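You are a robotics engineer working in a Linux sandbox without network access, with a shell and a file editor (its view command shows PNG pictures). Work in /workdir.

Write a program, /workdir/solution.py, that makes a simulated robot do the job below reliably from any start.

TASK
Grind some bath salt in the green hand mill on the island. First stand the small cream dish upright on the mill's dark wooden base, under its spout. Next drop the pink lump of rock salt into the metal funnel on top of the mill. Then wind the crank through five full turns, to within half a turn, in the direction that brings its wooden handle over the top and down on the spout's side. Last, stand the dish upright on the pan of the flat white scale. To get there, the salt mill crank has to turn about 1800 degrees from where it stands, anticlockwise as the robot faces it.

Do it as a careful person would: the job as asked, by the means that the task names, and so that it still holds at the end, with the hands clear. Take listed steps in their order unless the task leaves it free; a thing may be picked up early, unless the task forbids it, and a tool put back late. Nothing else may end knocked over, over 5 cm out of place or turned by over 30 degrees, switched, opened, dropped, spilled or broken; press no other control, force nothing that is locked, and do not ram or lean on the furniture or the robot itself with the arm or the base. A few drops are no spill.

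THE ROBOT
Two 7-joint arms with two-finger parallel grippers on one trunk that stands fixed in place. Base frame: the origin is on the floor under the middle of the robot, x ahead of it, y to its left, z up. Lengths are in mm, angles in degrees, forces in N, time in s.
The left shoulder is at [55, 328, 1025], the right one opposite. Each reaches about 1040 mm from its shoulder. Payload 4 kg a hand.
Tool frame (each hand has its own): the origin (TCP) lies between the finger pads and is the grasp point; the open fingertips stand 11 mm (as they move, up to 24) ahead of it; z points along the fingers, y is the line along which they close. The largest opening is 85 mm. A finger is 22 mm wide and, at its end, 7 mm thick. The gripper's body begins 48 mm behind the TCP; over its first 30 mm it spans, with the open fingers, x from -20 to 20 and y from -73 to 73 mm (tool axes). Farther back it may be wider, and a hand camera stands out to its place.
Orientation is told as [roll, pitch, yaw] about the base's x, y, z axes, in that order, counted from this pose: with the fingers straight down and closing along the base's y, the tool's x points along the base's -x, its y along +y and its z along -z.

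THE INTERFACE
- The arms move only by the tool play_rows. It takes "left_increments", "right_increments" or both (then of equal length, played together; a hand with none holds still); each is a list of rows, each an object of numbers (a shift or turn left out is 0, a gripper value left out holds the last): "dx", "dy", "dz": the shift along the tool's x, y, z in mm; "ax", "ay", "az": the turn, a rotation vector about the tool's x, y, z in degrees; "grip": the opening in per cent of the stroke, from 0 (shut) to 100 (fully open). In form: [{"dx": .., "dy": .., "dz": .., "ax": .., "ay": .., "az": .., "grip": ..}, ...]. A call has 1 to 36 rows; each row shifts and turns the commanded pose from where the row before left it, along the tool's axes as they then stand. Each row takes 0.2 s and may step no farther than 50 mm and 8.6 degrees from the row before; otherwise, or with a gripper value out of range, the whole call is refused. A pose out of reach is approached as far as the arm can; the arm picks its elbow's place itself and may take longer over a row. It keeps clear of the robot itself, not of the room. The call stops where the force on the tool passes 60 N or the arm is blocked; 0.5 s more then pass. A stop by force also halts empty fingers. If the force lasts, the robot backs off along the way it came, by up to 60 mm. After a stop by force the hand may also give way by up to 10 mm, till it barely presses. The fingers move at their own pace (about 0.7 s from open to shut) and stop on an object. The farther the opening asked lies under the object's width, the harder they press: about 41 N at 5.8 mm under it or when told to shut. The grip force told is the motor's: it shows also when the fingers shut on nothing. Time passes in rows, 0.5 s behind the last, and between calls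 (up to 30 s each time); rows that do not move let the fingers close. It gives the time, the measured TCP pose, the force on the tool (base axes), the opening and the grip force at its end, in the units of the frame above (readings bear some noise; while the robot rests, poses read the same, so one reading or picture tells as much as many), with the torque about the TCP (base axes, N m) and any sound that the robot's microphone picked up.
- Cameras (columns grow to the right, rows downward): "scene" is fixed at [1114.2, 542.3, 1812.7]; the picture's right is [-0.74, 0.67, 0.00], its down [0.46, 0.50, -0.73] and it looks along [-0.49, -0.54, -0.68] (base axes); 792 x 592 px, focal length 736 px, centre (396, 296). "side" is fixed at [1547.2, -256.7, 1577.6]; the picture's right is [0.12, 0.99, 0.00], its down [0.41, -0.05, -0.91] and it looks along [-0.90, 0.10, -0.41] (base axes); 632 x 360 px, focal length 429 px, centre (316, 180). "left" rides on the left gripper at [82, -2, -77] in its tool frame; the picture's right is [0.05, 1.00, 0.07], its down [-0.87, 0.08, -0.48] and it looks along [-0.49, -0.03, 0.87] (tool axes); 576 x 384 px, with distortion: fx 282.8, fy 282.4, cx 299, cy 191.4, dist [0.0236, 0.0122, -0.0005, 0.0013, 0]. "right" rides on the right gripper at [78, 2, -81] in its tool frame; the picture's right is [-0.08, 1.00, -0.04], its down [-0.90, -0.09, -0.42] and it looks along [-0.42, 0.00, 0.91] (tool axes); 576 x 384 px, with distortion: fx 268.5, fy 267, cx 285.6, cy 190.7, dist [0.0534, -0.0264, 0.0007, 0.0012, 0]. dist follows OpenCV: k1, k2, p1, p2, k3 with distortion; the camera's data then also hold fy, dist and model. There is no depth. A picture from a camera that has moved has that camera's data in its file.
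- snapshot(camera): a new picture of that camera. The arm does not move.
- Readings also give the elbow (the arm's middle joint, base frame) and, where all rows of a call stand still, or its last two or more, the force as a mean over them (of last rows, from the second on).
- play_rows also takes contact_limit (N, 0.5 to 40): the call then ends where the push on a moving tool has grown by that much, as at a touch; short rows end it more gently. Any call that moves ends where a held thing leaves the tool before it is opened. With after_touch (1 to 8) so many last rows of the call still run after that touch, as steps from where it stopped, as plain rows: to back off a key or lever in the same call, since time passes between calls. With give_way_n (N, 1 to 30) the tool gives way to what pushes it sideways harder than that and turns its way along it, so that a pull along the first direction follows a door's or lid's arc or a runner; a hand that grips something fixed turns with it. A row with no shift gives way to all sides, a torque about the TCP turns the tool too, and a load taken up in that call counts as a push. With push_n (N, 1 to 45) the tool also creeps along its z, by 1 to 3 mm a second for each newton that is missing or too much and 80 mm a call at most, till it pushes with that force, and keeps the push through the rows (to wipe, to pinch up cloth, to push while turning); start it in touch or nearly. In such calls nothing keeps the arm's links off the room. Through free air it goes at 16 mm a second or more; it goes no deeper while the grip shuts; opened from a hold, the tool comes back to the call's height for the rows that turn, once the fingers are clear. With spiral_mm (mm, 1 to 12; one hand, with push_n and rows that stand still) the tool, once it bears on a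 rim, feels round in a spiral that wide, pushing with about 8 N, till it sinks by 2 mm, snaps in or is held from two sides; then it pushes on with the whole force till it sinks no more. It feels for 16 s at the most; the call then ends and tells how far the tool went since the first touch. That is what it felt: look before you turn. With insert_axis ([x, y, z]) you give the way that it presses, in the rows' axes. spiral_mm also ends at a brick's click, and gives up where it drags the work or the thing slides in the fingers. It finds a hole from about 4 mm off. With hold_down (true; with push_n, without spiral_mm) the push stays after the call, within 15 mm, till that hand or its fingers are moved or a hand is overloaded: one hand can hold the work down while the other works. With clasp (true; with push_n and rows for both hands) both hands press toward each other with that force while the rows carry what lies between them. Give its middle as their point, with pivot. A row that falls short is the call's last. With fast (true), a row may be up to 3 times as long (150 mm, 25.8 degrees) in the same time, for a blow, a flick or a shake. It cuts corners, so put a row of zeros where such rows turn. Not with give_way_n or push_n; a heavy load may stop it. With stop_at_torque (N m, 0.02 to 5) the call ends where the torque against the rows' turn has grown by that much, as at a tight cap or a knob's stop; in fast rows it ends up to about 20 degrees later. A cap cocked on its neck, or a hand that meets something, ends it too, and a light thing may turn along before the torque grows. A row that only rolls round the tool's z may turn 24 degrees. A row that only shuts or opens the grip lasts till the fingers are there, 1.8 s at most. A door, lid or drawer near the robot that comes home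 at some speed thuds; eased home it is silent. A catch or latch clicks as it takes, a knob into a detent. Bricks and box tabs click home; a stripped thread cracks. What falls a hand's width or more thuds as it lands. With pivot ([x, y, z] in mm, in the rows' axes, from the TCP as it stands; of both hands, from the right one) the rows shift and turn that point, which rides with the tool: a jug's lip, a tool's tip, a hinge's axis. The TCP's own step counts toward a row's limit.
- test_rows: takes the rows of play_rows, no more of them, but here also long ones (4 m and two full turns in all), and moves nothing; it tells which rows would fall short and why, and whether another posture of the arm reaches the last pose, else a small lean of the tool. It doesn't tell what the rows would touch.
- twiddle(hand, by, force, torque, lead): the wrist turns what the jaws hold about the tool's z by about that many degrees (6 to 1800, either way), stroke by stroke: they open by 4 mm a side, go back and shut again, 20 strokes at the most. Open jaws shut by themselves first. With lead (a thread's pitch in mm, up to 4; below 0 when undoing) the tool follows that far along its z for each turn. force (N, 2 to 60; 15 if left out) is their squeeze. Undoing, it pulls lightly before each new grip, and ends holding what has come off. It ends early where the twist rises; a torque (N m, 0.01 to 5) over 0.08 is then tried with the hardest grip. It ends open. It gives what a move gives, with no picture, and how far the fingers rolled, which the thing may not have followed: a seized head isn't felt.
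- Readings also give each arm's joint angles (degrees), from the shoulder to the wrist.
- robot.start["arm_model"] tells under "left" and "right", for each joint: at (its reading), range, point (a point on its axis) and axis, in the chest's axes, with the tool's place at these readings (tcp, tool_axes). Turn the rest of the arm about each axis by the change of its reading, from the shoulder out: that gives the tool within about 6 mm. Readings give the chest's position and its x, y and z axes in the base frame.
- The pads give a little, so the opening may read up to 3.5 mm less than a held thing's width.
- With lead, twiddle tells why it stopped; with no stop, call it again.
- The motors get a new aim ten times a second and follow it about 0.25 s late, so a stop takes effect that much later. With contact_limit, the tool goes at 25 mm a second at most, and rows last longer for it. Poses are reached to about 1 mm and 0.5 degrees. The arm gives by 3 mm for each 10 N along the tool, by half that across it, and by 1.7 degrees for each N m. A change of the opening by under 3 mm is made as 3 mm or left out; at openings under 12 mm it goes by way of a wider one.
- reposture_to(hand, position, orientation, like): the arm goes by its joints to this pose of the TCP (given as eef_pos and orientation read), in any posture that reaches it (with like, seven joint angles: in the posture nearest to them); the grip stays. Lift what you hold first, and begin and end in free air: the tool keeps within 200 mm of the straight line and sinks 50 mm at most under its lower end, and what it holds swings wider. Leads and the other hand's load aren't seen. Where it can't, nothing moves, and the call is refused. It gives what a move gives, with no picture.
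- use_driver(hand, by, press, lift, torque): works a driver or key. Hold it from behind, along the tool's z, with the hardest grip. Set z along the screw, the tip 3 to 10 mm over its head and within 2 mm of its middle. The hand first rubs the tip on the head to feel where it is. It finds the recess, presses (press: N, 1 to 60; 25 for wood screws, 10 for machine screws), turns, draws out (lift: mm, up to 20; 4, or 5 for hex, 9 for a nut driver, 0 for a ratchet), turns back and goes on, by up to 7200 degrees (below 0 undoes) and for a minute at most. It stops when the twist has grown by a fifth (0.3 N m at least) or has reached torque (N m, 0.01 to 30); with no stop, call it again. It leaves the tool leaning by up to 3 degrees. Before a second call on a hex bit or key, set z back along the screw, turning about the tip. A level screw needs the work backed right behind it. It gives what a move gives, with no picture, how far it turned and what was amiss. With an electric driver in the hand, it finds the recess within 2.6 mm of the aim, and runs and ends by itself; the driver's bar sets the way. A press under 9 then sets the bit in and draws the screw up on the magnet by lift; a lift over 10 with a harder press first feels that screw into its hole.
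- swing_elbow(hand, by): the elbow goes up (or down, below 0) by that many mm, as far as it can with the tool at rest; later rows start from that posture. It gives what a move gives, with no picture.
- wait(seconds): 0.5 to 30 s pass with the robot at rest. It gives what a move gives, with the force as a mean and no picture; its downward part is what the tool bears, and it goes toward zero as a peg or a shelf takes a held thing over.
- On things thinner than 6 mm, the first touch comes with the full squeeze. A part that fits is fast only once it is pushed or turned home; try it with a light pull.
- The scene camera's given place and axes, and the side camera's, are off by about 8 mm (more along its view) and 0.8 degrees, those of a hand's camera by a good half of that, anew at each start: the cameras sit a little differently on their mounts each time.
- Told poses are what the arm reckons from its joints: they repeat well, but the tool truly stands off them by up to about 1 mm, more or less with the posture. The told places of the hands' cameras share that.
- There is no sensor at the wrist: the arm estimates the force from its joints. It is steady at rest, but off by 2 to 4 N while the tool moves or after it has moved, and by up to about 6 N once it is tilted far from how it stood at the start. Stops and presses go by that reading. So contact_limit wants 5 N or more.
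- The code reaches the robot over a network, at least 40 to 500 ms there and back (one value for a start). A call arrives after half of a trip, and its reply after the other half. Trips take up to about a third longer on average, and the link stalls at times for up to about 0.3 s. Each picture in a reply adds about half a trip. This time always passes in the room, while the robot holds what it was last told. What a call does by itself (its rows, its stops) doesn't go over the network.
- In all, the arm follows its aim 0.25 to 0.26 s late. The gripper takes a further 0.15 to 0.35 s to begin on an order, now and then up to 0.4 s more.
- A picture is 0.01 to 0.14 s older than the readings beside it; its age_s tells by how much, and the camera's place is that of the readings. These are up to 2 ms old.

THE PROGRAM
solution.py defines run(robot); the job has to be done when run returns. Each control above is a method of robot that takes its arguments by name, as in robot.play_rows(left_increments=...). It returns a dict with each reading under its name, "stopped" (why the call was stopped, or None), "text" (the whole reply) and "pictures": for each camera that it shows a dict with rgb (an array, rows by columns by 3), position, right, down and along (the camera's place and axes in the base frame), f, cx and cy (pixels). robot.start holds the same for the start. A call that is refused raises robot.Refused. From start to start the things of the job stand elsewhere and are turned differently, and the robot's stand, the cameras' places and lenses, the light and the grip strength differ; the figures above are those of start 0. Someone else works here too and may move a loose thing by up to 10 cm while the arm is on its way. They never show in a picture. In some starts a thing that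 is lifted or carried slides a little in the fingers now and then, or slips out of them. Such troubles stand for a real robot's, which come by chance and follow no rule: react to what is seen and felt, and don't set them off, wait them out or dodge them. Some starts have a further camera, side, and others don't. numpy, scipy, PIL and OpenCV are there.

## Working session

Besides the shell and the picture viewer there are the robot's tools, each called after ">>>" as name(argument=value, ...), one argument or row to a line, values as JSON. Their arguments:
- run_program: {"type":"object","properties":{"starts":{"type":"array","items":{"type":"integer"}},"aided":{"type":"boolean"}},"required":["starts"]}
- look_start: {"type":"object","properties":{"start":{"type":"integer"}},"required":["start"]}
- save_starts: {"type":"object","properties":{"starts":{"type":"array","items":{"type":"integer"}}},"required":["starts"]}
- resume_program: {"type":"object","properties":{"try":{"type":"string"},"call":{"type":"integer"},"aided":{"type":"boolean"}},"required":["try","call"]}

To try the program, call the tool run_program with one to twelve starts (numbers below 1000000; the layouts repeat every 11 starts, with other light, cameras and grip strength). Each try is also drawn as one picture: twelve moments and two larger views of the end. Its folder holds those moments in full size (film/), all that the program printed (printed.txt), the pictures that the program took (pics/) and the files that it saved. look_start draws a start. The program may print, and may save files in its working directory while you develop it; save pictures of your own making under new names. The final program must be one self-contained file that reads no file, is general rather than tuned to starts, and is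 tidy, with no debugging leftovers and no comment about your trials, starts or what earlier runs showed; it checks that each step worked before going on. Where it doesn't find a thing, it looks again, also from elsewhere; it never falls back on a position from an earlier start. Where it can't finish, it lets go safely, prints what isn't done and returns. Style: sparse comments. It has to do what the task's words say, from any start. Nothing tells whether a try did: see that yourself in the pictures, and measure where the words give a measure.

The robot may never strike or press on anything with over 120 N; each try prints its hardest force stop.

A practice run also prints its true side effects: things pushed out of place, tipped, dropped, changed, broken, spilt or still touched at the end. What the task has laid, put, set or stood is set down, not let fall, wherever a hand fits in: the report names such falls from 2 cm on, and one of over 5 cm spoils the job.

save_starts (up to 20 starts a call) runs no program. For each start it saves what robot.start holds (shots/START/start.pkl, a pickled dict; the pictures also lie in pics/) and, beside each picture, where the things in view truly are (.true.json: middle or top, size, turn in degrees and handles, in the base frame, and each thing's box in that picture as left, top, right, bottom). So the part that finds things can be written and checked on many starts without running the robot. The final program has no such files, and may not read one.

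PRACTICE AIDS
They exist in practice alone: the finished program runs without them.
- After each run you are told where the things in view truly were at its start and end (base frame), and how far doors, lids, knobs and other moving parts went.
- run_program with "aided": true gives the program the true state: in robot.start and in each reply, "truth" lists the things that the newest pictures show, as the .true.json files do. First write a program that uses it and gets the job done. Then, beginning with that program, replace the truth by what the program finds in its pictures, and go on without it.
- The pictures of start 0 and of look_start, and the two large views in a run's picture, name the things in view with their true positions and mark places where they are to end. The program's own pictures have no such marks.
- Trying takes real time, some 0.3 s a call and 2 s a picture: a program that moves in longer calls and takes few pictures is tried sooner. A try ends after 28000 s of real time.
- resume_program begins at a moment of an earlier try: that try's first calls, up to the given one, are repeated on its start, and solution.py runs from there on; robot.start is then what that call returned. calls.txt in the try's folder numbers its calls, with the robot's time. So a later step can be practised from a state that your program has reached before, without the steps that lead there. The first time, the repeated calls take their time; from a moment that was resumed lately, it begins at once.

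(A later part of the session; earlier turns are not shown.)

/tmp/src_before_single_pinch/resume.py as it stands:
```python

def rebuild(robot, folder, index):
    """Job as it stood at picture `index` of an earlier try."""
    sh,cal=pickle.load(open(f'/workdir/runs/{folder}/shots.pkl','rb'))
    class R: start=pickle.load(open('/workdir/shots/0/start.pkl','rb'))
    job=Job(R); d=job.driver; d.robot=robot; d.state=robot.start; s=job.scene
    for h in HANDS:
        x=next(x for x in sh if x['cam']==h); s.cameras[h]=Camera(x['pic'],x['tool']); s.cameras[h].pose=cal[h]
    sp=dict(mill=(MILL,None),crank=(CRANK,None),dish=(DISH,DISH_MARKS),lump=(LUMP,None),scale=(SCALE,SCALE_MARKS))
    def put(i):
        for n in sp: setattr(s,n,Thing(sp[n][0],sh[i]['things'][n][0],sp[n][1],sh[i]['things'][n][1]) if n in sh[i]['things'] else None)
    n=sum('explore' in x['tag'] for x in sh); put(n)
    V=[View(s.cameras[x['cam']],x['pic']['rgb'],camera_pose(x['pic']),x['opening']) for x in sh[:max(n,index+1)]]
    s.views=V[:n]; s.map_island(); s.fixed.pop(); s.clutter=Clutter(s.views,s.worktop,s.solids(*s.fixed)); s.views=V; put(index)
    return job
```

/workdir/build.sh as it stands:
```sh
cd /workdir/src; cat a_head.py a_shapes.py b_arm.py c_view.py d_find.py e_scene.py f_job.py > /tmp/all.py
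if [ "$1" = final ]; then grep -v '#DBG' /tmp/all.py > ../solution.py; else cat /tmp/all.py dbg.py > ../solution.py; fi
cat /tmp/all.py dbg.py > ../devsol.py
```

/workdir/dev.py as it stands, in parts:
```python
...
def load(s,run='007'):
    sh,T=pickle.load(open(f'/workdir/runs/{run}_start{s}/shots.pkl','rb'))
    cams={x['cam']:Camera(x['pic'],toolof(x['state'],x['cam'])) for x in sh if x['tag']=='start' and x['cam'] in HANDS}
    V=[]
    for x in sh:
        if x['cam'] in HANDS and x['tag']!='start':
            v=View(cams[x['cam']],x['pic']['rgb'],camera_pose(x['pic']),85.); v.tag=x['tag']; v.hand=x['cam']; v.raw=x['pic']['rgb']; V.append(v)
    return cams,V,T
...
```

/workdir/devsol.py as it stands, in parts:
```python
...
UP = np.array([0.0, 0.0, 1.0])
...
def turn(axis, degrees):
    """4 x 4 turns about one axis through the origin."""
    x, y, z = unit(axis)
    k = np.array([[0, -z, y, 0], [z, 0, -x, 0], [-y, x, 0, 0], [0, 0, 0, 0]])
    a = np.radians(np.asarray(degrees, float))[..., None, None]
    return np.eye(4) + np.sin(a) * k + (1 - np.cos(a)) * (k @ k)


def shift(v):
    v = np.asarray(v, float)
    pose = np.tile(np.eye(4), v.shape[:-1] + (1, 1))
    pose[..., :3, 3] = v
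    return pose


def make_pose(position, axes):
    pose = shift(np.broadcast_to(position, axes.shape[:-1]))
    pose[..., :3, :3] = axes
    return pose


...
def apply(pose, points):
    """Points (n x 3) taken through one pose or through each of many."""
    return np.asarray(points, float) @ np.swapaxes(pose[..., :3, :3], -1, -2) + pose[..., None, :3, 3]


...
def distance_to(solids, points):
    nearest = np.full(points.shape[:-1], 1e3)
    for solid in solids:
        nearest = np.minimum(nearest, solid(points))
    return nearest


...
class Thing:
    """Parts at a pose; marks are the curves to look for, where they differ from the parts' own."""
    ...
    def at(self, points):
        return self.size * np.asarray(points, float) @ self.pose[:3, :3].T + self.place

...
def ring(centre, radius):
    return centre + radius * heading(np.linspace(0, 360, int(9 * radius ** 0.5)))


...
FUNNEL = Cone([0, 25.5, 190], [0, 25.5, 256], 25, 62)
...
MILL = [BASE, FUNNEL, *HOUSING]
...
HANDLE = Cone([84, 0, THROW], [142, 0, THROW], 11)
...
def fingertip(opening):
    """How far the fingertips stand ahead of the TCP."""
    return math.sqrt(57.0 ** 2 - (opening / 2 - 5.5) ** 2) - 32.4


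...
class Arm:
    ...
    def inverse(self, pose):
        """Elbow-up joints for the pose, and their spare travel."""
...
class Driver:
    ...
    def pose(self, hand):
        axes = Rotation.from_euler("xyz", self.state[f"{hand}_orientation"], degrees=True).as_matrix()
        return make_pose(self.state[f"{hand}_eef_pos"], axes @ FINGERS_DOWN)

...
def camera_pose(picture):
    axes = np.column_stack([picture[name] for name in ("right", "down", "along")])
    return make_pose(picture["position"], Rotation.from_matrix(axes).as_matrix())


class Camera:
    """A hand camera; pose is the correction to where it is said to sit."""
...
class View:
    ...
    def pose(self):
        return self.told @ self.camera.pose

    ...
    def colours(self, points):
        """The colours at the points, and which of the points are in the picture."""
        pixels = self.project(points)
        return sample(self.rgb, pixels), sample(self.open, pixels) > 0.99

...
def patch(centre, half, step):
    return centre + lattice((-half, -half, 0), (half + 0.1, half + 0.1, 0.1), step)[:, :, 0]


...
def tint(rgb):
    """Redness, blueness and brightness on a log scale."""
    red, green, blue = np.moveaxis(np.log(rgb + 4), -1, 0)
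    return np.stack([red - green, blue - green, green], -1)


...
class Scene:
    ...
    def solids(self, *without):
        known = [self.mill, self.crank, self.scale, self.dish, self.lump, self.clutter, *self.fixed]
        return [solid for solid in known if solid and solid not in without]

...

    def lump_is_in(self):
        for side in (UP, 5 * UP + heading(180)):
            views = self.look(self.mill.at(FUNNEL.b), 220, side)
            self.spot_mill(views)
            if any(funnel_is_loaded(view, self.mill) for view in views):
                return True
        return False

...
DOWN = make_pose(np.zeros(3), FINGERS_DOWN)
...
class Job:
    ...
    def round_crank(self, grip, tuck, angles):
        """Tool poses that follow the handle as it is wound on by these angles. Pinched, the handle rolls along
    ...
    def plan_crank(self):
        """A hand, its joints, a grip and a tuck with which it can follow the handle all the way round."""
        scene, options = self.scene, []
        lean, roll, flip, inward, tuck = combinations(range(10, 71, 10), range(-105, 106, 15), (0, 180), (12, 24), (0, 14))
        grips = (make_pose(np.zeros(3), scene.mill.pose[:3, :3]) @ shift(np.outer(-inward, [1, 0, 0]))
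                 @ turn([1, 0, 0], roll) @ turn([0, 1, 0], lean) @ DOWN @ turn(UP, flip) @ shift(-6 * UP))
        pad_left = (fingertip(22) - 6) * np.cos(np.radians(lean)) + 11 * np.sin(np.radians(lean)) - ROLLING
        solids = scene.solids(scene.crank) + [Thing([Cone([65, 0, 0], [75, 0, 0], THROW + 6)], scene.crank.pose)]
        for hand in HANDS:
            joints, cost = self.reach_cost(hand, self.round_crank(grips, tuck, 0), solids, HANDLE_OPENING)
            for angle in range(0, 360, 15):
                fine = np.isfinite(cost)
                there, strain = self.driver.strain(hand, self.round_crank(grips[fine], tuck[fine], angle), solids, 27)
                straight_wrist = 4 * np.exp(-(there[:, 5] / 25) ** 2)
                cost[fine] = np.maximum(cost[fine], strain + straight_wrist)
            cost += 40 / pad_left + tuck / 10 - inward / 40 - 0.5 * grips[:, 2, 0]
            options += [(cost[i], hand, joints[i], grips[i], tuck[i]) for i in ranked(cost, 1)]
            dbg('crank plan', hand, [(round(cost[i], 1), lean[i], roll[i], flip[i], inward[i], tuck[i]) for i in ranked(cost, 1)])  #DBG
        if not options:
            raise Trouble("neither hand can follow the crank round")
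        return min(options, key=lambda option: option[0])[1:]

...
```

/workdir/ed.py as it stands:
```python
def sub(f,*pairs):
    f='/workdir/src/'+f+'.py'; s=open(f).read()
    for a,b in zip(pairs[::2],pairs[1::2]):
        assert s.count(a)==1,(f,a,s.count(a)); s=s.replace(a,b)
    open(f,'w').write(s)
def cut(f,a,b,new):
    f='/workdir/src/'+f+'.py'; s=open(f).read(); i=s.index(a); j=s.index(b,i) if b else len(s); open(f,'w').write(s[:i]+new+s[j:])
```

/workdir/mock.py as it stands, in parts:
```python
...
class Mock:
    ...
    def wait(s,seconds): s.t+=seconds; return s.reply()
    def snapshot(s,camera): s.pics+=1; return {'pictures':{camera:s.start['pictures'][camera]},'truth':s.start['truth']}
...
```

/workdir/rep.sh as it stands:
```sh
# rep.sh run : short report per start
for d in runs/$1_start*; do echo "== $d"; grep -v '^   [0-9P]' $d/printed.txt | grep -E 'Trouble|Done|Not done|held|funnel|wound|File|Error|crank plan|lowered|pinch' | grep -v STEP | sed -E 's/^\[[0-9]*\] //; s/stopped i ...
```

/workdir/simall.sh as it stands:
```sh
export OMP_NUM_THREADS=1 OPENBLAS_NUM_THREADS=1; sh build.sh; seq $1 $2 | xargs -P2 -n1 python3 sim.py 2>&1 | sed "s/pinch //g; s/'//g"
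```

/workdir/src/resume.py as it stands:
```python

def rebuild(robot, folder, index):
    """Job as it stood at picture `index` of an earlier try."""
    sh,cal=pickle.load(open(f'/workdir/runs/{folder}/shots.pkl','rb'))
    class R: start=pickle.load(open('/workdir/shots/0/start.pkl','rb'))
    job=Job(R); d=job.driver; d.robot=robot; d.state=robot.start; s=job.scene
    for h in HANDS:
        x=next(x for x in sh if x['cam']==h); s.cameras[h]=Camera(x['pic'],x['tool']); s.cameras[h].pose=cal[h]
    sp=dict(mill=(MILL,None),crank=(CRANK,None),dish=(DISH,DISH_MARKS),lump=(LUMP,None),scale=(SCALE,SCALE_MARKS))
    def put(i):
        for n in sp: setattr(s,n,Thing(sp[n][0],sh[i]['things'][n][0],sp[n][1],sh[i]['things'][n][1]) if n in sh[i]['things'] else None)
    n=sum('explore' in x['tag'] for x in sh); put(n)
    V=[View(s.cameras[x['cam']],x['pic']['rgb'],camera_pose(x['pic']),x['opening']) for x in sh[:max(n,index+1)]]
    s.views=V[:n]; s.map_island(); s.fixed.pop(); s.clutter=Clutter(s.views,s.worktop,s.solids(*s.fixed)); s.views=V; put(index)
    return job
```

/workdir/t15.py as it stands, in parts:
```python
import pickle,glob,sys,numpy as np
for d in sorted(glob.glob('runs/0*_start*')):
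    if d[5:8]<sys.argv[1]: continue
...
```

```bash
cd /workdir && sh simall.sh 0 12 | cut -c1-150; for n in 0 1 2 3 4 5 6 7 8 9 10 11 12; do echo -n "$n "; grep 'crank plan' /tmp/sim$n.txt | sed -E 's/^\[[0-9]*\] crank plan//; s/\.0([,)])/\1/g' | tr '\n' ' '; echo; done
```

```text
1 cpu 12 {gap: 5.3, fall: [(dL, 9), (lL, 237), (dL, 11)]} [left 7.3 lean 32, left 10.0 lean 46]
0 cpu 13 {gap: 7.0, fall: [(dL, 9), (lL, 224), (dR, 11)]} [left 7.1 lean 32, right 10.7 lean 46]
2 cpu 11 {gap: 5.0, fall: [(dR, 9), (lR, 227), (dR, 11)]} [right 7.9 lean 32, right 8.5 lean 32]
3 cpu 12 {gap: 7.3, fall: [(dR, 9), (lR, 227), (dR, 11)]} [right 8.6 lean 32, right 9.1 lean 32]
4 cpu 11 {gap: 6.9, fall: [(dL, 9), (lL, 227), (dR, 11)]} [left 6.8 lean 32, right 11.2 lean 46]
5 cpu 9 {gap: 5.6, fall: [(dR, 9), (lR, 237), (dR, 11)]} [right 7.5 lean 32, right 8.3 lean 32]
6 cpu 12 {gap: 5.3, fall: [(dL, 9), (lL, 223), (dR, 11)]} [left 8.7 lean 46, right 13.3 lean 61]
7 cpu 12 {gap: 7.4, fall: [(dL, 9), (lL, 227), (dR, 11)]} [left 7.7 lean 32, right 9.0 lean 32]
9 cpu 12 {gap: 7.0, fall: [(dL, 9), (lR, 247), (dR, 11)]} [left 9.1 lean 46, right 10.5 lean 46]
8 cpu 13 {gap: 7.3, fall: [(dL, 9), (lL, 226), (dR, 11)]} [left 6.9 lean 32, right 12.9 lean 61]
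10 cpu 11 {gap: 7.0, fall: [(dL, 9), (lL, 227), (dL, 11)]} [left 7.2 lean 32, left 10.3 lean 46]
11 cpu 13 {gap: 6.9, fall: [(dL, 9), (lL, 223), (dR, 11)]} [left 7.2 lean 32, right 10.5 lean 46]
12 cpu 11 {gap: 5.6, fall: [(dL, 9), (lL, 237), (dL, 11)]} [left 7.3 lean 32, left 11.7 lean 46]
0  left [(4.8, 40, -30, 0, 12, 0)]  right [(5.1, 50, 0, 0, 12, 0)] 
1  left [(10, 40, 75, 0, 12, 14)]  right [] 
2  left [(6, 30, 75, 180, 12, 0)]  right [(4.7, 50, -30, 0, 12, 0)] 
3  left [(5.4, 40, 75, 180, 12, 0)]  right [(4.8, 40, 30, 0, 12, 0)] 
4  left [(5.8, 20, 60, 180, 12, 0)]  right [] 
5  left []  right [(6.1, 40, 30, 0, 12, 0)] 
6  left [(4.7, 40, -15, 0, 12, 0)]  right [(4.5, 40, -90, 180, 12, 0)] 
7  left [(5.1, 30, 60, 180, 12, 0)]  right [(6.9, 40, 75, 0, 12, 0)] 
8  left [(4.8, 50, 15, 0, 12, 0)]  right [(4.8, 50, -45, 0, 12, 0)] 
9  left [(6, 20, 75, 180, 12, 0)]  right [(4.9, 50, 30, 0, 12, 0)] 
10  left [(4.8, 30, 45, 180, 12, 0)]  right [(8.2, 50, 75, 0, 12, 0)] 
11  left [(4.7, 50, -30, 0, 12, 0)]  right [(4.9, 50, 15, 0, 12, 0)] 
12  left [(7.2, 40, 75, 0, 12, 0)]  right [(15.4, 60, 75, 0, 12, 14)] 
```

>>> run_program(
  starts=[45,47,49,51],
)

```text
start 45: the program ran to its end; ended at 547 s after 268 calls; force stops 0; side effects: none; picture: runs/015_start45/film.png
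truly, at the start (base frame, mm): salt dish middle [522.0, 144.0, 923.0], turned -163.0 degrees; stand under the mill's chute top [697.0, 527.0, 918.0], turned -101.0 degrees; rock salt lump middle [528.0, 238.0, 912.0], turned 41.0 degrees; salt mill middle [739.0, 519.0, 1031.0], turned -101.0 degrees; salt mill crank middle [759.0, 414.0, 1130.0], turned to 0.0 degrees (shut 0.0, open 360.0); herb scale pan top [737.0, -226.0, 920.0], turned -84.0 degrees; open tea sachet middle [603.0, -450.0, 908.0]; herb scale tare button middle [639.0, -291.0, 921.0], slid to -0.0 (shut 0.0, open 2.0); open bath salt sachet middle [611.0, -530.0, 908.0]; granite pestle middle [560.0, -67.0, 920.0], turned 94.0 degrees; herb scale middle [719.0, -228.0, 911.0], turned -84.0 degrees; open foot soak sachet middle [619.0, -609.0, 908.0]; resin tear middle [733.0, 240.0, 915.0], turned 122.0 degrees; resin tear middle [736.0, 193.0, 915.0], turned 117.0 degrees
truly, at the end (base frame, mm): salt dish middle [733.0, -227.0, 941.0], turned -175.0 degrees; stand under the mill's chute top [696.0, 529.0, 918.0], turned -103.0 degrees; rock salt lump middle [-31844.0, 38329.0, -99997.0], turned -163.0 degrees; salt mill middle [738.0, 519.0, 1031.0], turned -103.0 degrees; salt mill crank middle [768.0, 411.0, 1129.0], turned to 1789.8 degrees (shut 0.0, open 360.0); herb scale pan top [737.0, -226.0, 920.0], turned -84.0 degrees
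truly, parts that move: salt mill crank turns from 0 (shut) to 360 (open) degrees: 0 at the start, 0 to 1789.9 on the way, 1789.8 at the end; herb scale tare button slides from 0 (shut) to 2 (open) mm: -0 at the start, -0 to -0 on the way, -0 at the end; sealer arm turns from 0 (shut) to 20 (open) degrees: -0 at the start, -0 to -0 on the way, -0 at the end; sachets drawer slides from 0 (shut) to 274 (open) mm: 0 at the start, 0 to 0 on the way, 0 at the end; salt drawer slides from 0 (shut) to 274 (open) mm: 0 at the start, 0 to 0 on the way, 0 at the end; labels drawer slides from 0 (shut) to 274 (open) mm: -0 at the start, -0 to -0 on the way, -0 at the end

start 47: the program ran to its end; ended at 558 s after 249 calls; force stops 0; side effects: none; picture: runs/015_start47/film.png
truly, at the start (base frame, mm): salt dish middle [542.0, -506.0, 911.0], turned 153.0 degrees; stand under the mill's chute top [722.0, -319.0, 907.0], turned 148.0 degrees; rock salt lump middle [452.0, -553.0, 901.0], turned -1.0 degrees; salt mill middle [699.0, -356.0, 1019.0], turned 148.0 degrees; salt mill crank middle [594.0, -336.0, 1118.0], turned to 0.0 degrees (shut 0.0, open 360.0); herb scale pan top [316.0, -969.0, 909.0], turned -129.0 degrees; resin tear middle [554.0, -653.0, 904.0], turned 53.0 degrees
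truly, at the end (base frame, mm): salt dish middle [318.0, -966.0, 929.0], turned 151.0 degrees; stand under the mill's chute top [721.0, -319.0, 907.0], turned 148.0 degrees; rock salt lump middle [4251.0, 49373.0, -100010.0], turned -35.0 degrees; salt mill middle [698.0, -356.0, 1019.0], turned 148.0 degrees; salt mill crank middle [591.0, -341.0, 1118.0], turned to 1796.9 degrees (shut 0.0, open 360.0); herb scale pan top [316.0, -969.0, 909.0], turned -129.0 degrees
truly, parts that move: salt mill crank turns from 0 (shut) to 360 (open) degrees: 0 at the start, -0.3 to 1796.9 on the way, 1796.9 at the end; herb scale tare button slides from 0 (shut) to 2 (open) mm: -0 at the start, -0 to -0 on the way, -0 at the end; sachets drawer slides from 0 (shut) to 274 (open) mm: 0 at the start, 0 to 0 on the way, 0 at the end; labels drawer slides from 0 (shut) to 274 (open) mm: -0 at the start, -0 to -0 on the way, -0 at the end; salt drawer slides from 0 (shut) to 274 (open) mm: 0 at the start, 0 to 0 on the way, 0 at the end; sealer arm turns from 0 (shut) to 20 (open) degrees: -0 at the start, -0 to -0 on the way, -0 at the end

start 49: the program ran to its end; ended at 476 s after 245 calls; force stops 0; side effects: none; picture: runs/015_start49/film.png
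truly, at the start (base frame, mm): salt dish middle [541.0, -201.0, 921.0], turned -157.0 degrees; stand under the mill's chute top [715.0, -138.0, 916.0], turned -113.0 degrees; rock salt lump middle [627.0, -333.0, 910.0], turned 163.0 degrees; salt mill middle [755.0, -155.0, 1028.0], turned -113.0 degrees; salt mill crank middle [753.0, -262.0, 1127.0], turned to 0.0 degrees (shut 0.0, open 360.0); herb scale pan top [258.0, -710.0, 918.0], turned -135.0 degrees; resin tear middle [551.0, -439.0, 913.0], turned 63.0 degrees; resin tear middle [598.0, -433.0, 913.0], turned 32.0 degrees; lump tray middle [601.0, -458.0, 909.0], turned -173.0 degrees; resin tear middle [645.0, -426.0, 913.0], turned 37.0 degrees; granite mortar middle [424.0, -578.0, 936.0], turned 45.0 degrees; granite pestle middle [272.0, -472.0, 918.0], turned 43.0 degrees; hot plate plug middle [722.0, -625.0, 1026.0], turned 45.0 degrees; sachets drawer middle [624.0, -247.0, 739.0], slid to 0.0 (shut 0.0, open 274.0); hot plate cord middle [717.0, -667.0, 925.0]
truly, at the end (base frame, mm): salt dish middle [257.0, -704.0, 939.0], turned -115.0 degrees; stand under the mill's chute top [718.0, -139.0, 916.0], turned -112.0 degrees; rock salt lump middle [9831.0, 48867.0, -99999.0], turned 42.0 degrees; salt mill middle [758.0, -155.0, 1028.0], turned -112.0 degrees; salt mill crank middle [760.0, -262.0, 1127.0], turned to 1798.4 degrees (shut 0.0, open 360.0); herb scale pan top [258.0, -710.0, 918.0], turned -135.0 degrees; granite mortar middle [424.0, -578.0, 936.0], turned 45.0 degrees; granite pestle middle [272.0, -472.0, 918.0], turned 43.0 degrees; sachet sealer plug middle [335.0, -887.0, 1026.0], turned -135.0 degrees; herb drier plug middle [501.0, -842.0, 1026.0], turned 45.0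 degrees; herb scale middle [246.0, -697.0, 909.0], turned -135.0 degrees
truly, parts that move: salt mill crank turns from 0 (shut) to 360 (open) degrees: 0 at the start, 0 to 1798.4 on the way, 1798.4 at the end; sachets drawer slides from 0 (shut) to 274 (open) mm: 0 at the start, 0 to 0 on the way, 0 at the end; herb scale tare button slides from 0 (shut) to 2 (open) mm: -0 at the start, -0 to -0 on the way, -0 at the end; labels drawer slides from 0 (shut) to 274 (open) mm: -0 at the start, -0 to -0 on the way, -0 at the end; salt drawer slides from 0 (shut) to 274 (open) mm: 0 at the start, 0 to 0 on the way, 0 at the end; sealer arm turns from 0 (shut) to 20 (open) degrees: -0 at the start, -0 to -0 on the way, -0 at the end

start 51: the program ran to its end; ended at 469 s after 250 calls; force stops 0; side effects: none; picture: runs/015_start51/film.png
truly, at the start (base frame, mm): salt dish middle [542.0, -51.0, 912.0], turned 83.0 degrees; stand under the mill's chute top [561.0, 313.0, 908.0], turned -74.0 degrees; rock salt lump middle [672.0, 134.0, 902.0], turned -61.0 degrees; salt mill middle [602.0, 325.0, 1020.0], turned -74.0 degrees; salt mill crank middle [668.0, 241.0, 1119.0], turned to -0.0 degrees (shut 0.0, open 360.0); herb scale pan top [653.0, -410.0, 910.0], turned -97.0 degrees; granite pestle middle [515.0, -216.0, 910.0], turned 81.0 degrees; herb scale tare button middle [543.0, -452.0, 911.0], slid to -0.0 (shut 0.0, open 2.0); herb scale middle [635.0, -408.0, 901.0], turned -97.0 degrees; open tea sachet middle [474.0, -600.0, 897.0]; granite mortar middle [700.0, -204.0, 928.0], turned 83.0 degrees; open bath salt sachet middle [464.0, -679.0, 897.0]
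truly, at the end (base frame, mm): salt dish middle [653.0, -409.0, 930.0], turned 63.0 degrees; stand under the mill's chute top [562.0, 313.0, 908.0], turned -74.0 degrees; rock salt lump middle [-22766.0, 44310.0, -100009.0], turned -95.0 degrees; salt mill middle [603.0, 325.0, 1020.0], turned -74.0 degrees; salt mill crank middle [671.0, 242.0, 1119.0], turned to 1798.3 degrees (shut 0.0, open 360.0); herb scale pan top [653.0, -410.0, 910.0], turned -97.0 degrees; open tea sachet middle [474.0, -600.0, 897.0]
truly, parts that move: salt mill crank turns from 0 (shut) to 360 (open) degrees: -0 at the start, -0.5 to 1798.3 on the way, 1798.3 at the end; herb scale tare button slides from 0 (shut) to 2 (open) mm: -0 at the start, -0 to -0 on the way, -0 at the end; sealer arm turns from 0 (shut) to 20 (open) degrees: -0 at the start, -0 to -0 on the way, -0 at the end; salt drawer slides from 0 (shut) to 274 (open) mm: 0 at the start, 0 to 0 on the way, 0 at the end; sachets drawer slides from 0 (shut) to 274 (open) mm: 0 at the start, 0 to 0 on the way, 0 at the end; labels drawer slides from 0 (shut) to 274 (open) mm: -0 at the start, -0 to -0 on the way, -0 at the end
```

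```bash
cd /workdir && sh rep.sh 015 600; for s in 45 47; do echo == $s; grep -E 'stroke|give|Trouble|wound' runs/015_start$s/printed.txt | sed -E 's/^\[[0-9]*\] +//; s/give //' | tr '\n' ';' | sed 's/  */ /g' > /tmp/l.txt; cut -c1-900 /tmp/l.txt; echo ...; tail -c 800 /tmp/l.txt; echo; done
```

```text
== runs/015_start45
pinch left 7.3 lean 32;h 0.66 tilt 2.4;h 0.61 tilt 1.1;low 0.2 T;funnel 331 0.09;wound 0;left [(9.6, 40, 75, 0, 12, 14)];right [];Trouble: the left hand does not hold what it should.;wound 1790;funnel 0 -0.02;funnel 0 -0.02;pinch left 10.1 lean 46;h 0.53 tilt 1.6;h 0.46 tilt 1.6;low -6.2 None;Done.;

== runs/015_start47
pinch right 8.6 lean 32;h 0.56 tilt 1.6;h 0.71 tilt 0.4;low -1.7 T;funnel 432 0.11;wound 0;left [(5.4, 40, 75, 180, 12, 0)];right [(4.8, 40, 30, 0, 12, 0)];wound 1797;funnel 0 -0.01;funnel 0 -0.0;pinch right 8.9 lean 32;h 0.74 tilt 1.2;h 0.31 tilt 5.7;low 1.1 T;Done.;

== runs/015_start49
pinch right 7.5 lean 32;Trouble: the dish is no longer where it was.;pinch right 8.0 lean 32;h 0.63 tilt 5.1;h 0.59 tilt 0.7;low 0.9 T;funnel 142 0.06;wound 0;left [];right [(5.7, 40, 30, 0, 12, 0)];wound 1798;funnel 0 -0.02;funnel 0 -0.02;pinch right 8.3 lean 32;h 0.58 tilt 1.6;h 0.53 tilt 2.4;low -6.2 None;Done.;

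== runs/015_start51
pinch left 7.7 lean 32;h 0.69 tilt 0.7;h 0.64 tilt 0.8;low 0.6 T;funnel 165 0.08;wound 0;left [(5.1, 20, 60, 180, 12, 0)];right [(7.1, 40, 75, 0, 12, 0)];wound 1798;funnel 0 -0.02;funnel 0 -0.01;pinch right 9.1 lean 32;h 0.62 tilt 1.0;h 0.42 tilt 2.3;low -0.9 T;Done.;

== 45
wound 0.0;[ 0.7 0.8 -0.1];[ 0.5 2.5 -0.4];[ 0.4 2.4 -0.4];stroke 41 145 0;stroke 131 235 0;[ 0.1 0.1 -2. ];[0.5 0.8 0.3];[0.5 1.4 0.6];stroke 176 100 0.1;[0.7 1.1 0.5];[0.6 1.5 0.6];[0.8 1.4 0.4];stroke 221 145 0;stroke 311 235 0;[-0.4 1.9 -3.2];[-0.5 1.9 1.3];[-0.4 1.5 1. ];stroke 356 100 0.7;[-0.7 2.1 0.8];[-0.9 2.5 1. ];[-1.3 3. 0.9];stroke 401 145 0;stroke 491 235 0;[ 0.8 0.9 -1.7];[1. 1.2 0.7];[1.3 1.1 0.5];stroke 536 100 -0.9;[1.3 1.4 0.8];[1.6 1.4 0.7];[1.7 1.7 0.6];stroke 581 145 0;stroke 671 235 0;[-0.4 1.9 -3.1];[-0.4 0.6 1.5];[-0.5 0.9 0.8];stroke 716 100 0.7;[-0.8 2.6 0.6];[-1. 3.2 0.7];[-1.4 3.6 0.8];stroke 761 145 0;stroke 851 235 0;[ 1.2 0.3 -2.3];[1.5 1.5 0.7];[2. 1.2 0.9];stroke 896 100 -0.8;[1.9 1.2 0.9];[2.3 1.7 0.6];[2.7 1.9 0.6];stroke 941 145 0;stroke 1031 235 0;[-0.2 1.7 -3.2];[-0.5 1.5 1.2];[-0.8 1.7 0.9];stroke 1076 100 0.6;[-1.2 1.8 0.9];[-1.5 2.9 0.6];[-1.9 3.5
...
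100 -0.8;[1.9 1.2 0.9];[2.3 1.7 0.6];[2.7 1.9 0.6];stroke 941 145 0;stroke 1031 235 0;[-0.2 1.7 -3.2];[-0.5 1.5 1.2];[-0.8 1.7 0.9];stroke 1076 100 0.6;[-1.2 1.8 0.9];[-1.5 2.9 0.6];[-1.9 3.5 0.6];stroke 1121 145 0;stroke 1211 235 0;[ 0.6 -0.8 1.6];[ 0.8 0.1 -0.2];[ 1.2 -0.4 -0.5];stroke 1256 100 0.5;[ 1.5 0.3 -1.2];[ 1.9 0.2 -1.2];[ 2.5 -0.6 -1.4];stroke 1301 145 0;stroke 1391 235 0;[ 1. 1.5 -1.8];[0.7 0.7 0.7];[ 0.3 1.7 -0.2];stroke 1436 100 -1.0;[-0.5 1.3 -0.2];[-0.7 1.5 -0.5];[-1.2 1.7 -0.7];stroke 1481 145 0;stroke 1571 235 0;[ 0.3 -0.9 2.8];[ 0.7 1.4 -0.8];[ 1.3 0.4 -1.2];stroke 1616 100 0.6;[ 2. -0.1 -0.9];[ 2.4 -0.8 -1.8];[ 2.9 -1.8 -1.8];stroke 1661 145 0;stroke 1751 235 0;[ 0.4 1.2 -1. ];[-0.8 0.1 1.8];Trouble: the left hand does not hold what it should.;wound 1790.0566111159742;
== 47
wound 0.0;stroke 86 235 0;[-0.9 0.7 -2.1];[-0.8 2.2 0.3];[-0.8 1.1 0.6];stroke 131 100 0.4;[-0.9 0.6 0.3];[-0.8 1.2 0.3];[-1. 1.4 0.4];stroke 176 145 0;stroke 266 235 0;[ 0. 1.3 -1.7];[0. 1.7 1. ];[0.1 2.5 0.5];stroke 311 100 1.7;[0.1 3.1 1.1];[0.3 3.1 0.6];[0.2 3.1 0.6];stroke 356 145 0;stroke 446 235 0;[-0.1 0.5 -2.3];[-0. 2. 0.7];[-0. 1. 0.9];stroke 491 100 -0.6;[-0.1 1.6 0.6];[-0.4 1.6 0.7];[-0.5 2.2 0.1];stroke 536 145 0;stroke 626 235 0;[ 0.1 0.4 -2. ];[0.1 2.9 0.8];[0. 1.2 1.2];stroke 671 100 1.3;[0.2 1.7 0.6];[0.2 3. 0.7];[0.5 3.2 0.4];stroke 716 145 0;stroke 806 235 0;[-0. 0.4 -1.6];[0. 1.8 0.5];[-0. 1.2 0.6];stroke 851 100 -0.5;[-0.3 1.3 0.5];[-0.2 1.4 0.1];[-0.5 1.1 0.2];stroke 896 145 0;stroke 986 235 0;[-0.1 1.4 -2.1];[0. 2.3 0.7];[0.1 2.9 1. ];stroke 1031 100 1.2;[0.3 2.6 0.8];[0.5 1.5 0.6];[0.7 3.3 0.4];stroke 1076 145 0;stroke 1166 235 0;[-0.4 -0. -2.1];[-0.5 2. 0.7];[-0.
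...
1.1 0.2];stroke 896 145 0;stroke 986 235 0;[-0.1 1.4 -2.1];[0. 2.3 0.7];[0.1 2.9 1. ];stroke 1031 100 1.2;[0.3 2.6 0.8];[0.5 1.5 0.6];[0.7 3.3 0.4];stroke 1076 145 0;stroke 1166 235 0;[-0.4 -0. -2.1];[-0.5 2. 0.7];[-0.6 1.8 0.9];stroke 1211 100 -0.9;[-0.6 1.2 0.9];[-0.8 1.3 0.8];[-0.9 2.3 0.5];stroke 1256 145 0;stroke 1346 235 0;[-0. 1.2 -1.3];[0.1 2.3 1.2];[0.3 1.5 0.3];stroke 1391 100 1.0;[0.4 1.7 0.3];[0.8 1.9 0.1];[ 1.1 1.4 -0.1];stroke 1436 145 0;stroke 1526 235 0;[-0.1 -0.7 2.2];[-0.2 0.2 -0.3];[-0.4 0.4 -0.9];stroke 1571 100 1.2;[-0.6 1.3 -2. ];[-0.9 1.1 -2.7];[-1.1 1.9 -2.7];stroke 1616 145 0;stroke 1706 235 0;[ 0.2 1.1 -1.8];[0.3 2.3 0.6];[ 0.4 1.7 -0.1];stroke 1751 100 -0.8;[0.7 0.7 0. ];[ 0.8 0.7 -0.1];[ 0.9 2.8 -0.8];stroke 1796 145 0;stroke 1800 235 0;wound 1797.0312010689433;
```

```bash
cd /workdir && n=$(grep -n 'does not hold' runs/015_start45/printed.txt | cut -d: -f1); sed -n $((n-10)),$((n+2))p runs/015_start45/printed.txt | cut -c1-170; for s in 45 47 49 51; do echo == $s; awk '/crank plan right/{f=1} f&&/ w /{for(i=1;i<=NF;i++) if($i=="w") printf "%s/%s ", $(i+1), int($(i+2))} /wound 17/{exit}' runs/015_start$s/printed.txt | cut -c1-1000; done; grep -c 'left the tool' runs/015_start*/printed.txt
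```

```text
   415.0 L 2 [817.2, 364.9, 989.4] F [-4.3, -3.0, 2.8] w 21.6 17.7 q [2, 51, -18, 94, 129, 63, 138]  
[27]    stroke 1661 145 0
   418.3 L 3 [816.9, 364.9, 988.5] F [-1.6, 0.3, 0.2] w 25.9 0.6 q [2, 51, -18, 94, 129, 63, 138]  
   420.4 L 7 [829.7, 365.3, 1108.7] F [-2.1, 3.6, -3.7] w 26.4 1.1 q [1, 40, -19, 86, 116, 54, 156]  
[27]    stroke 1751 235 0
   422.1 L 3 [829.2, 365.3, 1107.8] F [-2.6, 2.7, 1.5] w 22.1 19.8 q [1, 40, -19, 87, 116, 54, 155]  
[27]    give [ 0.4  1.2 -1. ]
   423.8 L 2 [810.0, 370.3, 1126.7] F [2.8, 2.5, 0.6] w 24.0 19.5 q [1, 37, -19, 90, 116, 53, 156]  
[27]    give [-0.8  0.1  1.8]
   425.9 L 2 [787.3, 373.8, 1136.0] F [-0.5, 2.4, -2.6] w 18.4 7.7 q [-1, 33, -20, 94, 116, 54, 155] stopped in row 2 (left hand): the held thing left the tool; the comma
Trouble: the left hand does not hold what it should.
   427.8 L 3 [787.3, 373.8, 1135.9] F [-1.0, 0.1, -0.1] w 44.4 0.0 q [-1, 33, -20, 94, 116, 54, 155]  
   429.5 L 5 [739.9, 347.3, 1147.5] F [-0.9, 1.9, 0.0] w 44.4 0.1 q [2, 28, -22, 101, 113, 58, 153]  
== 45
55.2/0 85.2/0 55.2/0 55.2/0 55.2/0 55.2/0 21.6/22 25.9/0 21.6/18 21.6/19 21.6/20 21.6/19 25.2/0 25.6/0 21.6/18 21.6/19 21.6/18 21.6/18 21.6/18 21.1/17 21.1/17 25.6/0 26.8/3 21.6/18 21.6/18 21.6/18 21.6/18 21.6/19 22.1/19 22.1/18 25.6/0 25.6/1 21.6/18 21.6/19 21.6/18 21.6/18 21.1/17 21.1/17 21.6/18 25.6/0 26.8/4 21.6/18 21.6/18 21.6/18 21.6/19 21.6/19 21.6/19 22.1/20 25.2/0 25.6/1 21.6/19 21.6/19 21.6/18 21.6/18 21.1/17 21.1/18 22.1/18 25.9/0 27.1/3 21.1/18 21.6/18 21.6/19 21.6/18 21.6/19 21.6/19 22.1/20 25.2/0 25.6/0 22.1/19 22.1/19 21.6/19 21.6/18 21.6/18 21.6/18 21.6/18 25.9/0 25.9/1 21.1/18 21.1/19 21.1/19 21.6/19 21.6/19 21.6/20 21.6/19 25.9/0 26.4/2 22.1/19 22.1/18 21.6/18 21.6/17 21.6/17 21.6/17 21.6/17 25.9/0 26.4/1 22.1/19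 24.0/19 18.4/7 44.4/0 44.4/0 44.4/0 44.4/0 84.8/0 84.8/0 84.8/0 85.2/0 
== 47
55.2/0 55.2/0 55.2/0 55.2/0 22.0/23 26.5/0 26.8/1 22.0/18 22.0/18 21.5/17 21.5/17 21.5/17 21.5/17 21.5/16 26.0/0 26.5/2 21.5/18 21.5/18 21.5/19 22.0/19 22.0/20 22.0/20 22.0/19 26.5/0 26.8/1 22.0/18 21.5/18 21.5/18 21.5/19 21.5/18 21.5/18 21.5/19 26.0/0 26.5/1 21.5/18 21.5/19 22.0/18 22.0/19 22.0/20 22.0/20 22.0/19 25.5/0 25.5/0 22.0/19 22.0/18 21.5/17 21.5/17 21.5/17 21.5/16 21.5/16 26.0/0 26.5/1 21.5/18 21.5/19 21.5/19 22.0/20 22.0/18 22.0/19 22.0/19 25.5/0 26.0/1 22.0/19 22.0/18 21.5/17 21.5/17 21.5/18 21.5/18 21.5/18 26.0/0 26.0/0 21.5/18 21.5/17 21.5/18 22.0/19 22.0/20 22.0/20 22.0/20 26.5/0 26.8/0 22.0/19 22.0/18 22.0/19 22.0/19 22.0/19 22.0/18 22.0/18 26.5/0 26.5/1 21.5/18 21.5/18 21.5/19 22.0/18 22.0/18 22.0/19 22.0/19 26.5/0 26.8/0 55.5/0 55.5/0 55.5/0 55.5/0 85.2/0 85.2/0 55.5/0 85.2/0 
== 49
55.1/0 55.1/0 55.1/0 55.1/0 22.0/17 26.3/0 26.6/0 22.0/17 21.6/16 21.6/16 21.6/16 21.6/15 21.6/15 21.6/15 25.9/0 26.6/1 21.6/19 21.6/16 22.0/16 22.0/17 22.0/18 22.0/17 22.0/18 26.3/0 26.6/0 22.0/17 21.6/16 21.6/16 21.6/15 21.6/15 21.6/15 21.2/15 25.9/0 26.6/2 21.6/18 21.6/15 22.0/16 22.0/17 22.0/17 22.0/17 22.0/16 25.6/0 25.9/1 22.0/16 22.0/16 21.6/16 21.6/16 21.6/15 21.6/15 21.6/16 25.9/0 26.6/1 21.6/19 21.6/16 22.0/16 22.0/17 22.0/16 22.0/17 22.0/17 25.6/0 25.9/0 22.0/19 22.0/16 21.6/15 21.6/15 21.6/15 21.2/15 21.2/15 25.9/0 26.3/0 21.6/18 21.6/16 22.0/17 22.0/17 22.0/16 22.0/16 22.0/17 25.6/0 25.9/0 22.0/16 22.0/16 22.0/17 22.0/17 22.0/17 22.0/17 21.6/16 26.3/0 26.3/0 21.6/19 21.6/16 21.6/16 22.0/17 22.0/17 22.0/16 22.0/17 25.6/0 25.6/0 54.7/0 54.7/0 54.7/0 85.3/0 85.3/0 
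== 51
55.0/0 85.1/0 55.0/0 55.0/0 55.0/0 21.8/23 25.9/0 21.8/19 21.8/19 21.8/19 22.1/19 26.2/0 26.9/1 21.8/19 21.8/19 21.8/18 21.8/18 21.8/18 21.8/18 21.1/17 25.9/0 25.9/1 21.8/19 21.8/20 21.8/19 21.8/20 22.1/20 22.1/21 22.1/21 25.6/0 25.9/1 21.8/20 21.8/19 21.8/19 21.8/19 21.8/18 21.8/18 21.8/18 25.9/0 26.2/1 21.8/19 21.8/19 21.8/20 22.1/20 22.1/20 22.1/21 22.1/21 25.6/0 25.9/1 22.1/19 21.8/19 21.8/18 21.8/19 21.8/18 21.8/18 21.8/18 25.9/0 26.2/1 21.8/19 21.8/20 21.8/19 21.8/20 22.1/21 22.1/21 22.1/21 25.6/0 25.9/1 22.1/19 22.1/19 22.1/18 21.8/18 21.8/18 21.8/18 21.8/18 25.9/0 25.9/0 21.8/19 21.8/20 21.8/19 21.8/19 21.8/20 22.1/21 22.1/22 25.6/0 25.6/0 22.1/19 22.1/20 22.1/18 21.8/17 21.8/18 21.8/17 21.8/18 26.2/0 26.2/1 21.8/19 21.8/19 21.8/20 21.8/20 21.8/20 21.8/20 22.1/20 55.0/0 55.0/0 55.0/0 85.1/0 85.1/0 85.1/0 85.1/0 
runs/015_start45/printed.txt:1
runs/015_start47/printed.txt:0
runs/015_start49/printed.txt:0
runs/015_start51/printed.txt:0
```

```bash
cd /workdir && grep -E ' 42[0-9]\.' runs/015_start45/calls.txt | cut -c1-100; cp solution.py /tmp/sol_015.py; cat > solution.py <<'E'
def run(robot):
    print(robot.start['left_grip_width'], robot.start['left_gripper_force'])
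    for c in ('left','right','scene'): robot.snapshot(camera=c)
    r=robot.wait(seconds=1); print(r['left_grip_width'], r['left_gripper_force'])
E
```

```text
215 420.4 s play_rows
216 422.1 s play_rows
217 423.8 s play_rows
218 425.9 s play_rows
219 427.8 s play_rows
220 429.5 s play_rows
```

>>> resume_program(
  try="015_start45",
  call=217,
)

```text
start 45: the program ran to its end; ended at 426 s after 4 calls; force stops 0; side effects: mill crank is still touched; picture: runs/016_start45/film.png
truly, at the start (base frame, mm): salt dish middle [522.0, 144.0, 923.0], turned -163.0 degrees; stand under the mill's chute top [697.0, 527.0, 918.0], turned -101.0 degrees; rock salt lump middle [528.0, 238.0, 912.0], turned 41.0 degrees; salt mill middle [739.0, 519.0, 1031.0], turned -101.0 degrees; salt mill crank middle [759.0, 414.0, 1130.0], turned to 0.0 degrees (shut 0.0, open 360.0); herb scale pan top [737.0, -226.0, 920.0], turned -84.0 degrees; open tea sachet middle [603.0, -450.0, 908.0]; herb scale tare button middle [639.0, -291.0, 921.0], slid to -0.0 (shut 0.0, open 2.0); open bath salt sachet middle [611.0, -530.0, 908.0]; granite pestle middle [560.0, -67.0, 920.0], turned 94.0 degrees; herb scale middle [719.0, -228.0, 911.0], turned -84.0 degrees; open foot soak sachet middle [619.0, -609.0, 908.0]; resin tear middle [733.0, 240.0, 915.0], turned 122.0 degrees; resin tear middle [736.0, 193.0, 915.0], turned 117.0 degrees
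truly, at the end (base frame, mm): salt dish middle [697.0, 530.0, 939.0], turned -177.0 degrees; stand under the mill's chute top [696.0, 529.0, 918.0], turned -103.0 degrees; rock salt lump middle [-31844.0, 38329.0, -99997.0], turned -163.0 degrees; salt mill middle [738.0, 519.0, 1031.0], turned -103.0 degrees; salt mill crank middle [792.0, 405.0, 1120.0], turned to 1770.0 degrees (shut 0.0, open 360.0); herb scale pan top [737.0, -226.0, 920.0], turned -84.0 degrees; hot plate plug middle [961.0, 188.0, 1028.0], turned 96.0 degrees; lump tray middle [761.0, 193.0, 911.0], turned -88.0 degrees; shea butter block middle [1008.0, 424.0, 917.0], turned 144.0 degrees; shea butter block middle [1002.0, 484.0, 917.0], turned 124.0 degrees; resin tear middle [738.0, 145.0, 915.0], turned 148.0 degrees; shea butter block middle [996.0, 543.0, 917.0], turned 142.0 degrees; wax tray middle [1030.0, 486.0, 911.0], turned 96.0 degrees; beeswax block middle [1064.0, 429.0, 917.0], turned 103.0 degrees; hot plate cord middle [991.0, 158.0, 927.0]; beeswax block middle [1058.0, 489.0, 917.0], turned 153.0 degrees
truly, parts that move: salt mill crank turns from 0 (shut) to 360 (open) degrees: 0 at the start, 0 to 1770 on the way, 1770 at the end; herb scale tare button slides from 0 (shut) to 2 (open) mm: -0 at the start, -0 to -0 on the way, -0 at the end; sealer arm turns from 0 (shut) to 20 (open) degrees: -0 at the start, -0 to -0 on the way, -0 at the end; sachets drawer slides from 0 (shut) to 274 (open) mm: 0 at the start, 0 to 0 on the way, 0 at the end; salt drawer slides from 0 (shut) to 274 (open) mm: 0 at the start, 0 to 0 on the way, 0 at the end; labels drawer slides from 0 (shut) to 274 (open) mm: -0 at the start, -0 to -0 on the way, -0 at the end
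24.0 19.3
24.4 19.6
```

```bash
cd /workdir && sh build.sh && ls runs/016_start45/pics && python3 - <<'E'
from PIL import Image
import glob
f=sorted(glob.glob('runs/016_start45/pics/*left*.png'))[-1]
Image.open(f).resize((1152,768),Image.LANCZOS).save('v/a.png')
E
```

```text
254_left.json
254_left.png
255_right.json
255_right.png
256_scene.json
256_scene.png
```

View /workdir/v/a.png

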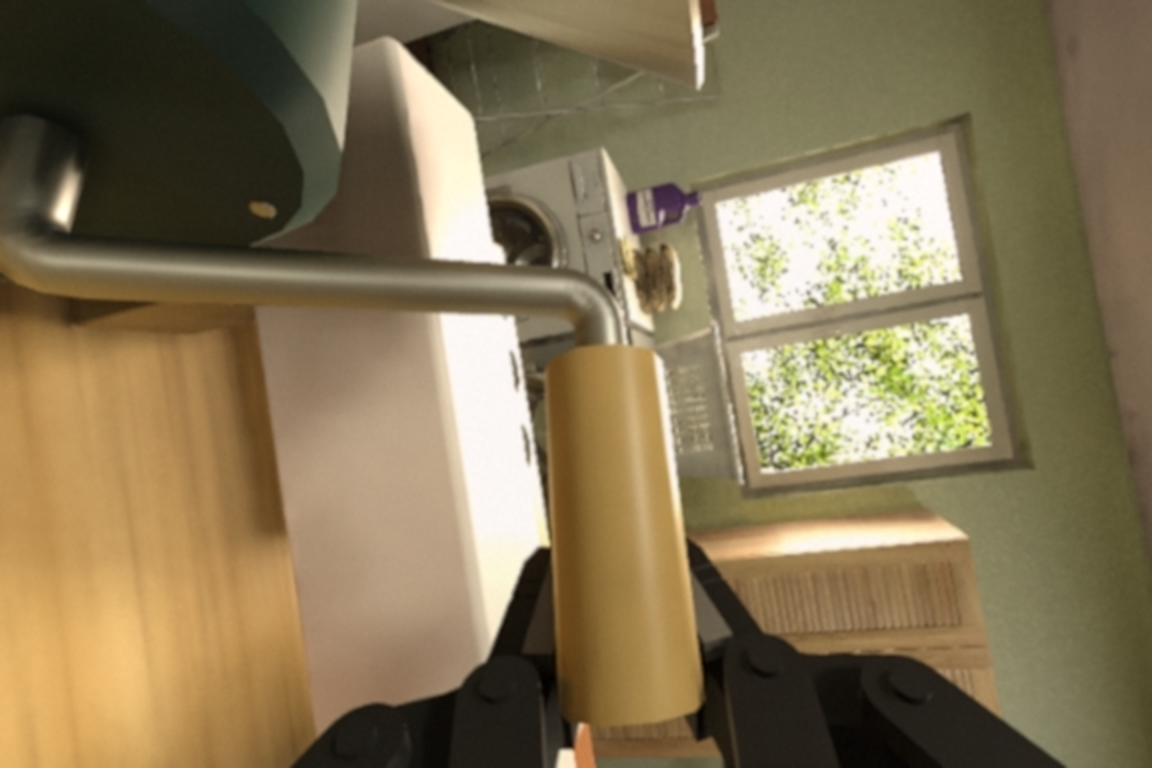

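```bash
cd /workdir && export OMP_NUM_THREADS=1 OPENBLAS_NUM_THREADS=1; cat > t16.py <<'E'
import sys,io,contextlib,pickle
from devsol import *
exec(open('src/resume.py').read())
for folder in sys.argv[1:]:
    sh,_=pickle.load(open(f'runs/{folder}/shots.pkl','rb'))
    i=next(i for i,x in enumerate(sh) if 'wind' in x['tag'])
    class R: start=pickle.load(open('/workdir/shots/0/start.pkl','rb'))
    with contextlib.redirect_stdout(io.StringIO()): job=rebuild(R,folder,i)
    job.wound=0.; s=job.scene; arm=job.driver.arms['left']
    print(folder,'handle-rail gap',round(float(distance_to(s.fixed[1:],s.crank.at(apply(turn([1,0,0],np.arange(0,360,5)),[HANDLE.a,HANDLE.b]))).min()-11),1))
    for lean,roll in ((40,75),(50,75),(40,90),(30,60)):
      out=[]
      for tuck in (0,4,8,12,16):
        g=make_pose(np.zeros(3), s.mill.pose[:3, :3]) @ shift([-12,0,0]) @ turn([1, 0, 0], roll) @ turn([0, 1, 0], lean) @ DOWN @ shift(-9 * UP)
        A=np.arange(0,360,5.); P=job.round_crank(g,tuck,A); q,sp=arm.inverse(P)
        gaps=arm.gaps(q,s.solids(s.crank),27).min(-1); out.append((tuck,round(gaps.min(),1),A[gaps.argmin()]))
      print('  ',lean,roll,out,'spare',round(sp.min()))
E
python3 t16.py 015_start45 011_start34
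```

```text
015_start45 handle-rail gap 3.0
   40 75 [(0, -2.3, 270.0), (4, 1.5, 270.0), (8, 5.3, 270.0), (12, 9.1, 270.0), (16, 12.9, 265.0)] spare 20
   50 75 [(0, -2.6, 270.0), (4, 1.2, 270.0), (8, 5.1, 270.0), (12, 8.9, 270.0), (16, 12.7, 265.0)] spare 16
   40 90 [(0, -6.0, 180.0), (4, -6.0, 180.0), (8, -6.0, 180.0), (12, -6.0, 180.0), (16, -6.0, 180.0)] spare 16
   30 60 [(0, -3.5, 270.0), (4, -1.0, 275.0), (8, 1.1, 275.0), (12, 3.2, 275.0), (16, 5.2, 275.0)] spare -5
011_start34 handle-rail gap 6.2
   40 75 [(0, 1.0, 270.0), (4, 4.8, 270.0), (8, 8.6, 270.0), (12, 12.4, 270.0), (16, 15.9, 180.0)] spare 18
   50 75 [(0, 0.7, 270.0), (4, 4.5, 270.0), (8, 8.3, 270.0), (12, 12.1, 270.0), (16, 13.4, 180.0)] spare 17
   40 90 [(0, -6.2, 180.0), (4, -6.2, 180.0), (8, -6.2, 180.0), (12, -6.2, 180.0), (16, -6.2, 180.0)] spare 15
   30 60 [(0, -0.1, 270.0), (4, 2.1, 275.0), (8, 4.1, 275.0), (12, 6.1, 275.0), (16, 7.5, 300.0)] spare -5
```

```bash
cd /workdir && export OMP_NUM_THREADS=1 OPENBLAS_NUM_THREADS=1; python3 - <<'E'
from ed import *
sub('f_job','(12, 24), (0, 14))','(12, 24), (0, 11))','@ shift(-6 * UP))','@ shift(-9 * UP))','(fingertip(22) - 6)','(fingertip(22) - 9)')
E
sh build.sh; cat > t17.py <<'E'
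import glob,pickle,sys
from devsol import *
TH=(0.01,0.02,0.03,0.04,0.05,0.06)
tiles=[]
for d in sorted(glob.glob('runs/0*_start*')):
    if d[5:8]<(sys.argv[1] if len(sys.argv)>1 else '008'): continue
    try: sh,cal=pickle.load(open(d+'/shots.pkl','rb'))
    except Exception: continue
    o=[]
    for i,x in enumerate(sh):
        if 'lump_is_in' not in x['tag']: continue
        c=Camera(x['pic'],x['tool']); c.pose=cal[x['cam']]; view=View(c,x['pic']['rgb'],camera_pose(x['pic']),x['opening'])
        p,k=sh[min(i+1,len(sh)-1)]['things']['mill']; mill=Thing(MILL,p,None,k)
        rgb=view.colours(mill.at(patch(FUNNEL.a + 18 * UP, 28, 1)))[0]; inside=tint(rgb)
        metal = tint(view.colours(mill.at(ring(FUNNEL.b - 15 * UP, 52)))[0])
        red = inside[..., 0] - np.percentile(metal[:, 0], 25); bright = inside[..., 2] - np.percentile(inside[..., 2], 35)
        o.append(x['tag'][0]+'/'.join(str(ndimage.binary_opening((red > t) & (bright > 0.3), iterations=4).sum()) for t in TH))
        t=cv2.resize(rgb,(114,114)).clip(0,255).astype(np.uint8); cv2.putText(t,d[14:]+x['tag'][0],(1,10),0,.35,(0,255,0)); tiles.append(t)
    print(d[5:],*o)
while len(tiles)%10: tiles.append(0*tiles[0])
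cv2.imwrite('v/a.png',np.vstack([np.hstack(tiles[i:i+10]) for i in range(0,len(tiles),10)])[...,::-1])
E
python3 t17.py
```

```text
008_start33
008_start35
011_start34 a573/562/497/497/484/479
011_start35 a510/489/457/373/338/322 a478/400/391/344/325/320 a447/398/362/346/329/314 a357/345/323/317/297/275 a506/456/374/368/342/326 a457/394/367/341/325/303 a612/534/497/474/440/405 a359/337/320/291/277/237 a526/459/394/370/352/339 a368/358/344/319/300/279 a368/354/342/327/302/277 a434/405/386/358/337/312
011_start37 a799/722/692/670/649/625 a0/0/0/0/0/0 a0/0/0/0/0/0
014_start36 a0/0/0/0/0/0 a0/0/0/0/0/0 a521/492/434/408/369/354
014_start38 a651/635/507/458/413/406
014_start39 a343/318/292/269/241/209 a0/0/0/0/0/0 a0/0/0/0/0/0
014_start40 a0/0/0/0/0/0 a0/0/0/0/0/0 a573/569/559/555/548/538
015_start45 a458/454/445/381/331/278 a0/0/0/0/0/0 a0/0/0/0/0/0
015_start47 a474/474/466/454/432/380 a0/0/0/0/0/0 a0/0/0/0/0/0
015_start49 a221/192/181/169/142/131 a0/0/0/0/0/0 a0/0/0/0/0/0
015_start51 a304/285/218/184/165/91 a0/0/0/0/0/0 a0/0/0/0/0/0
```

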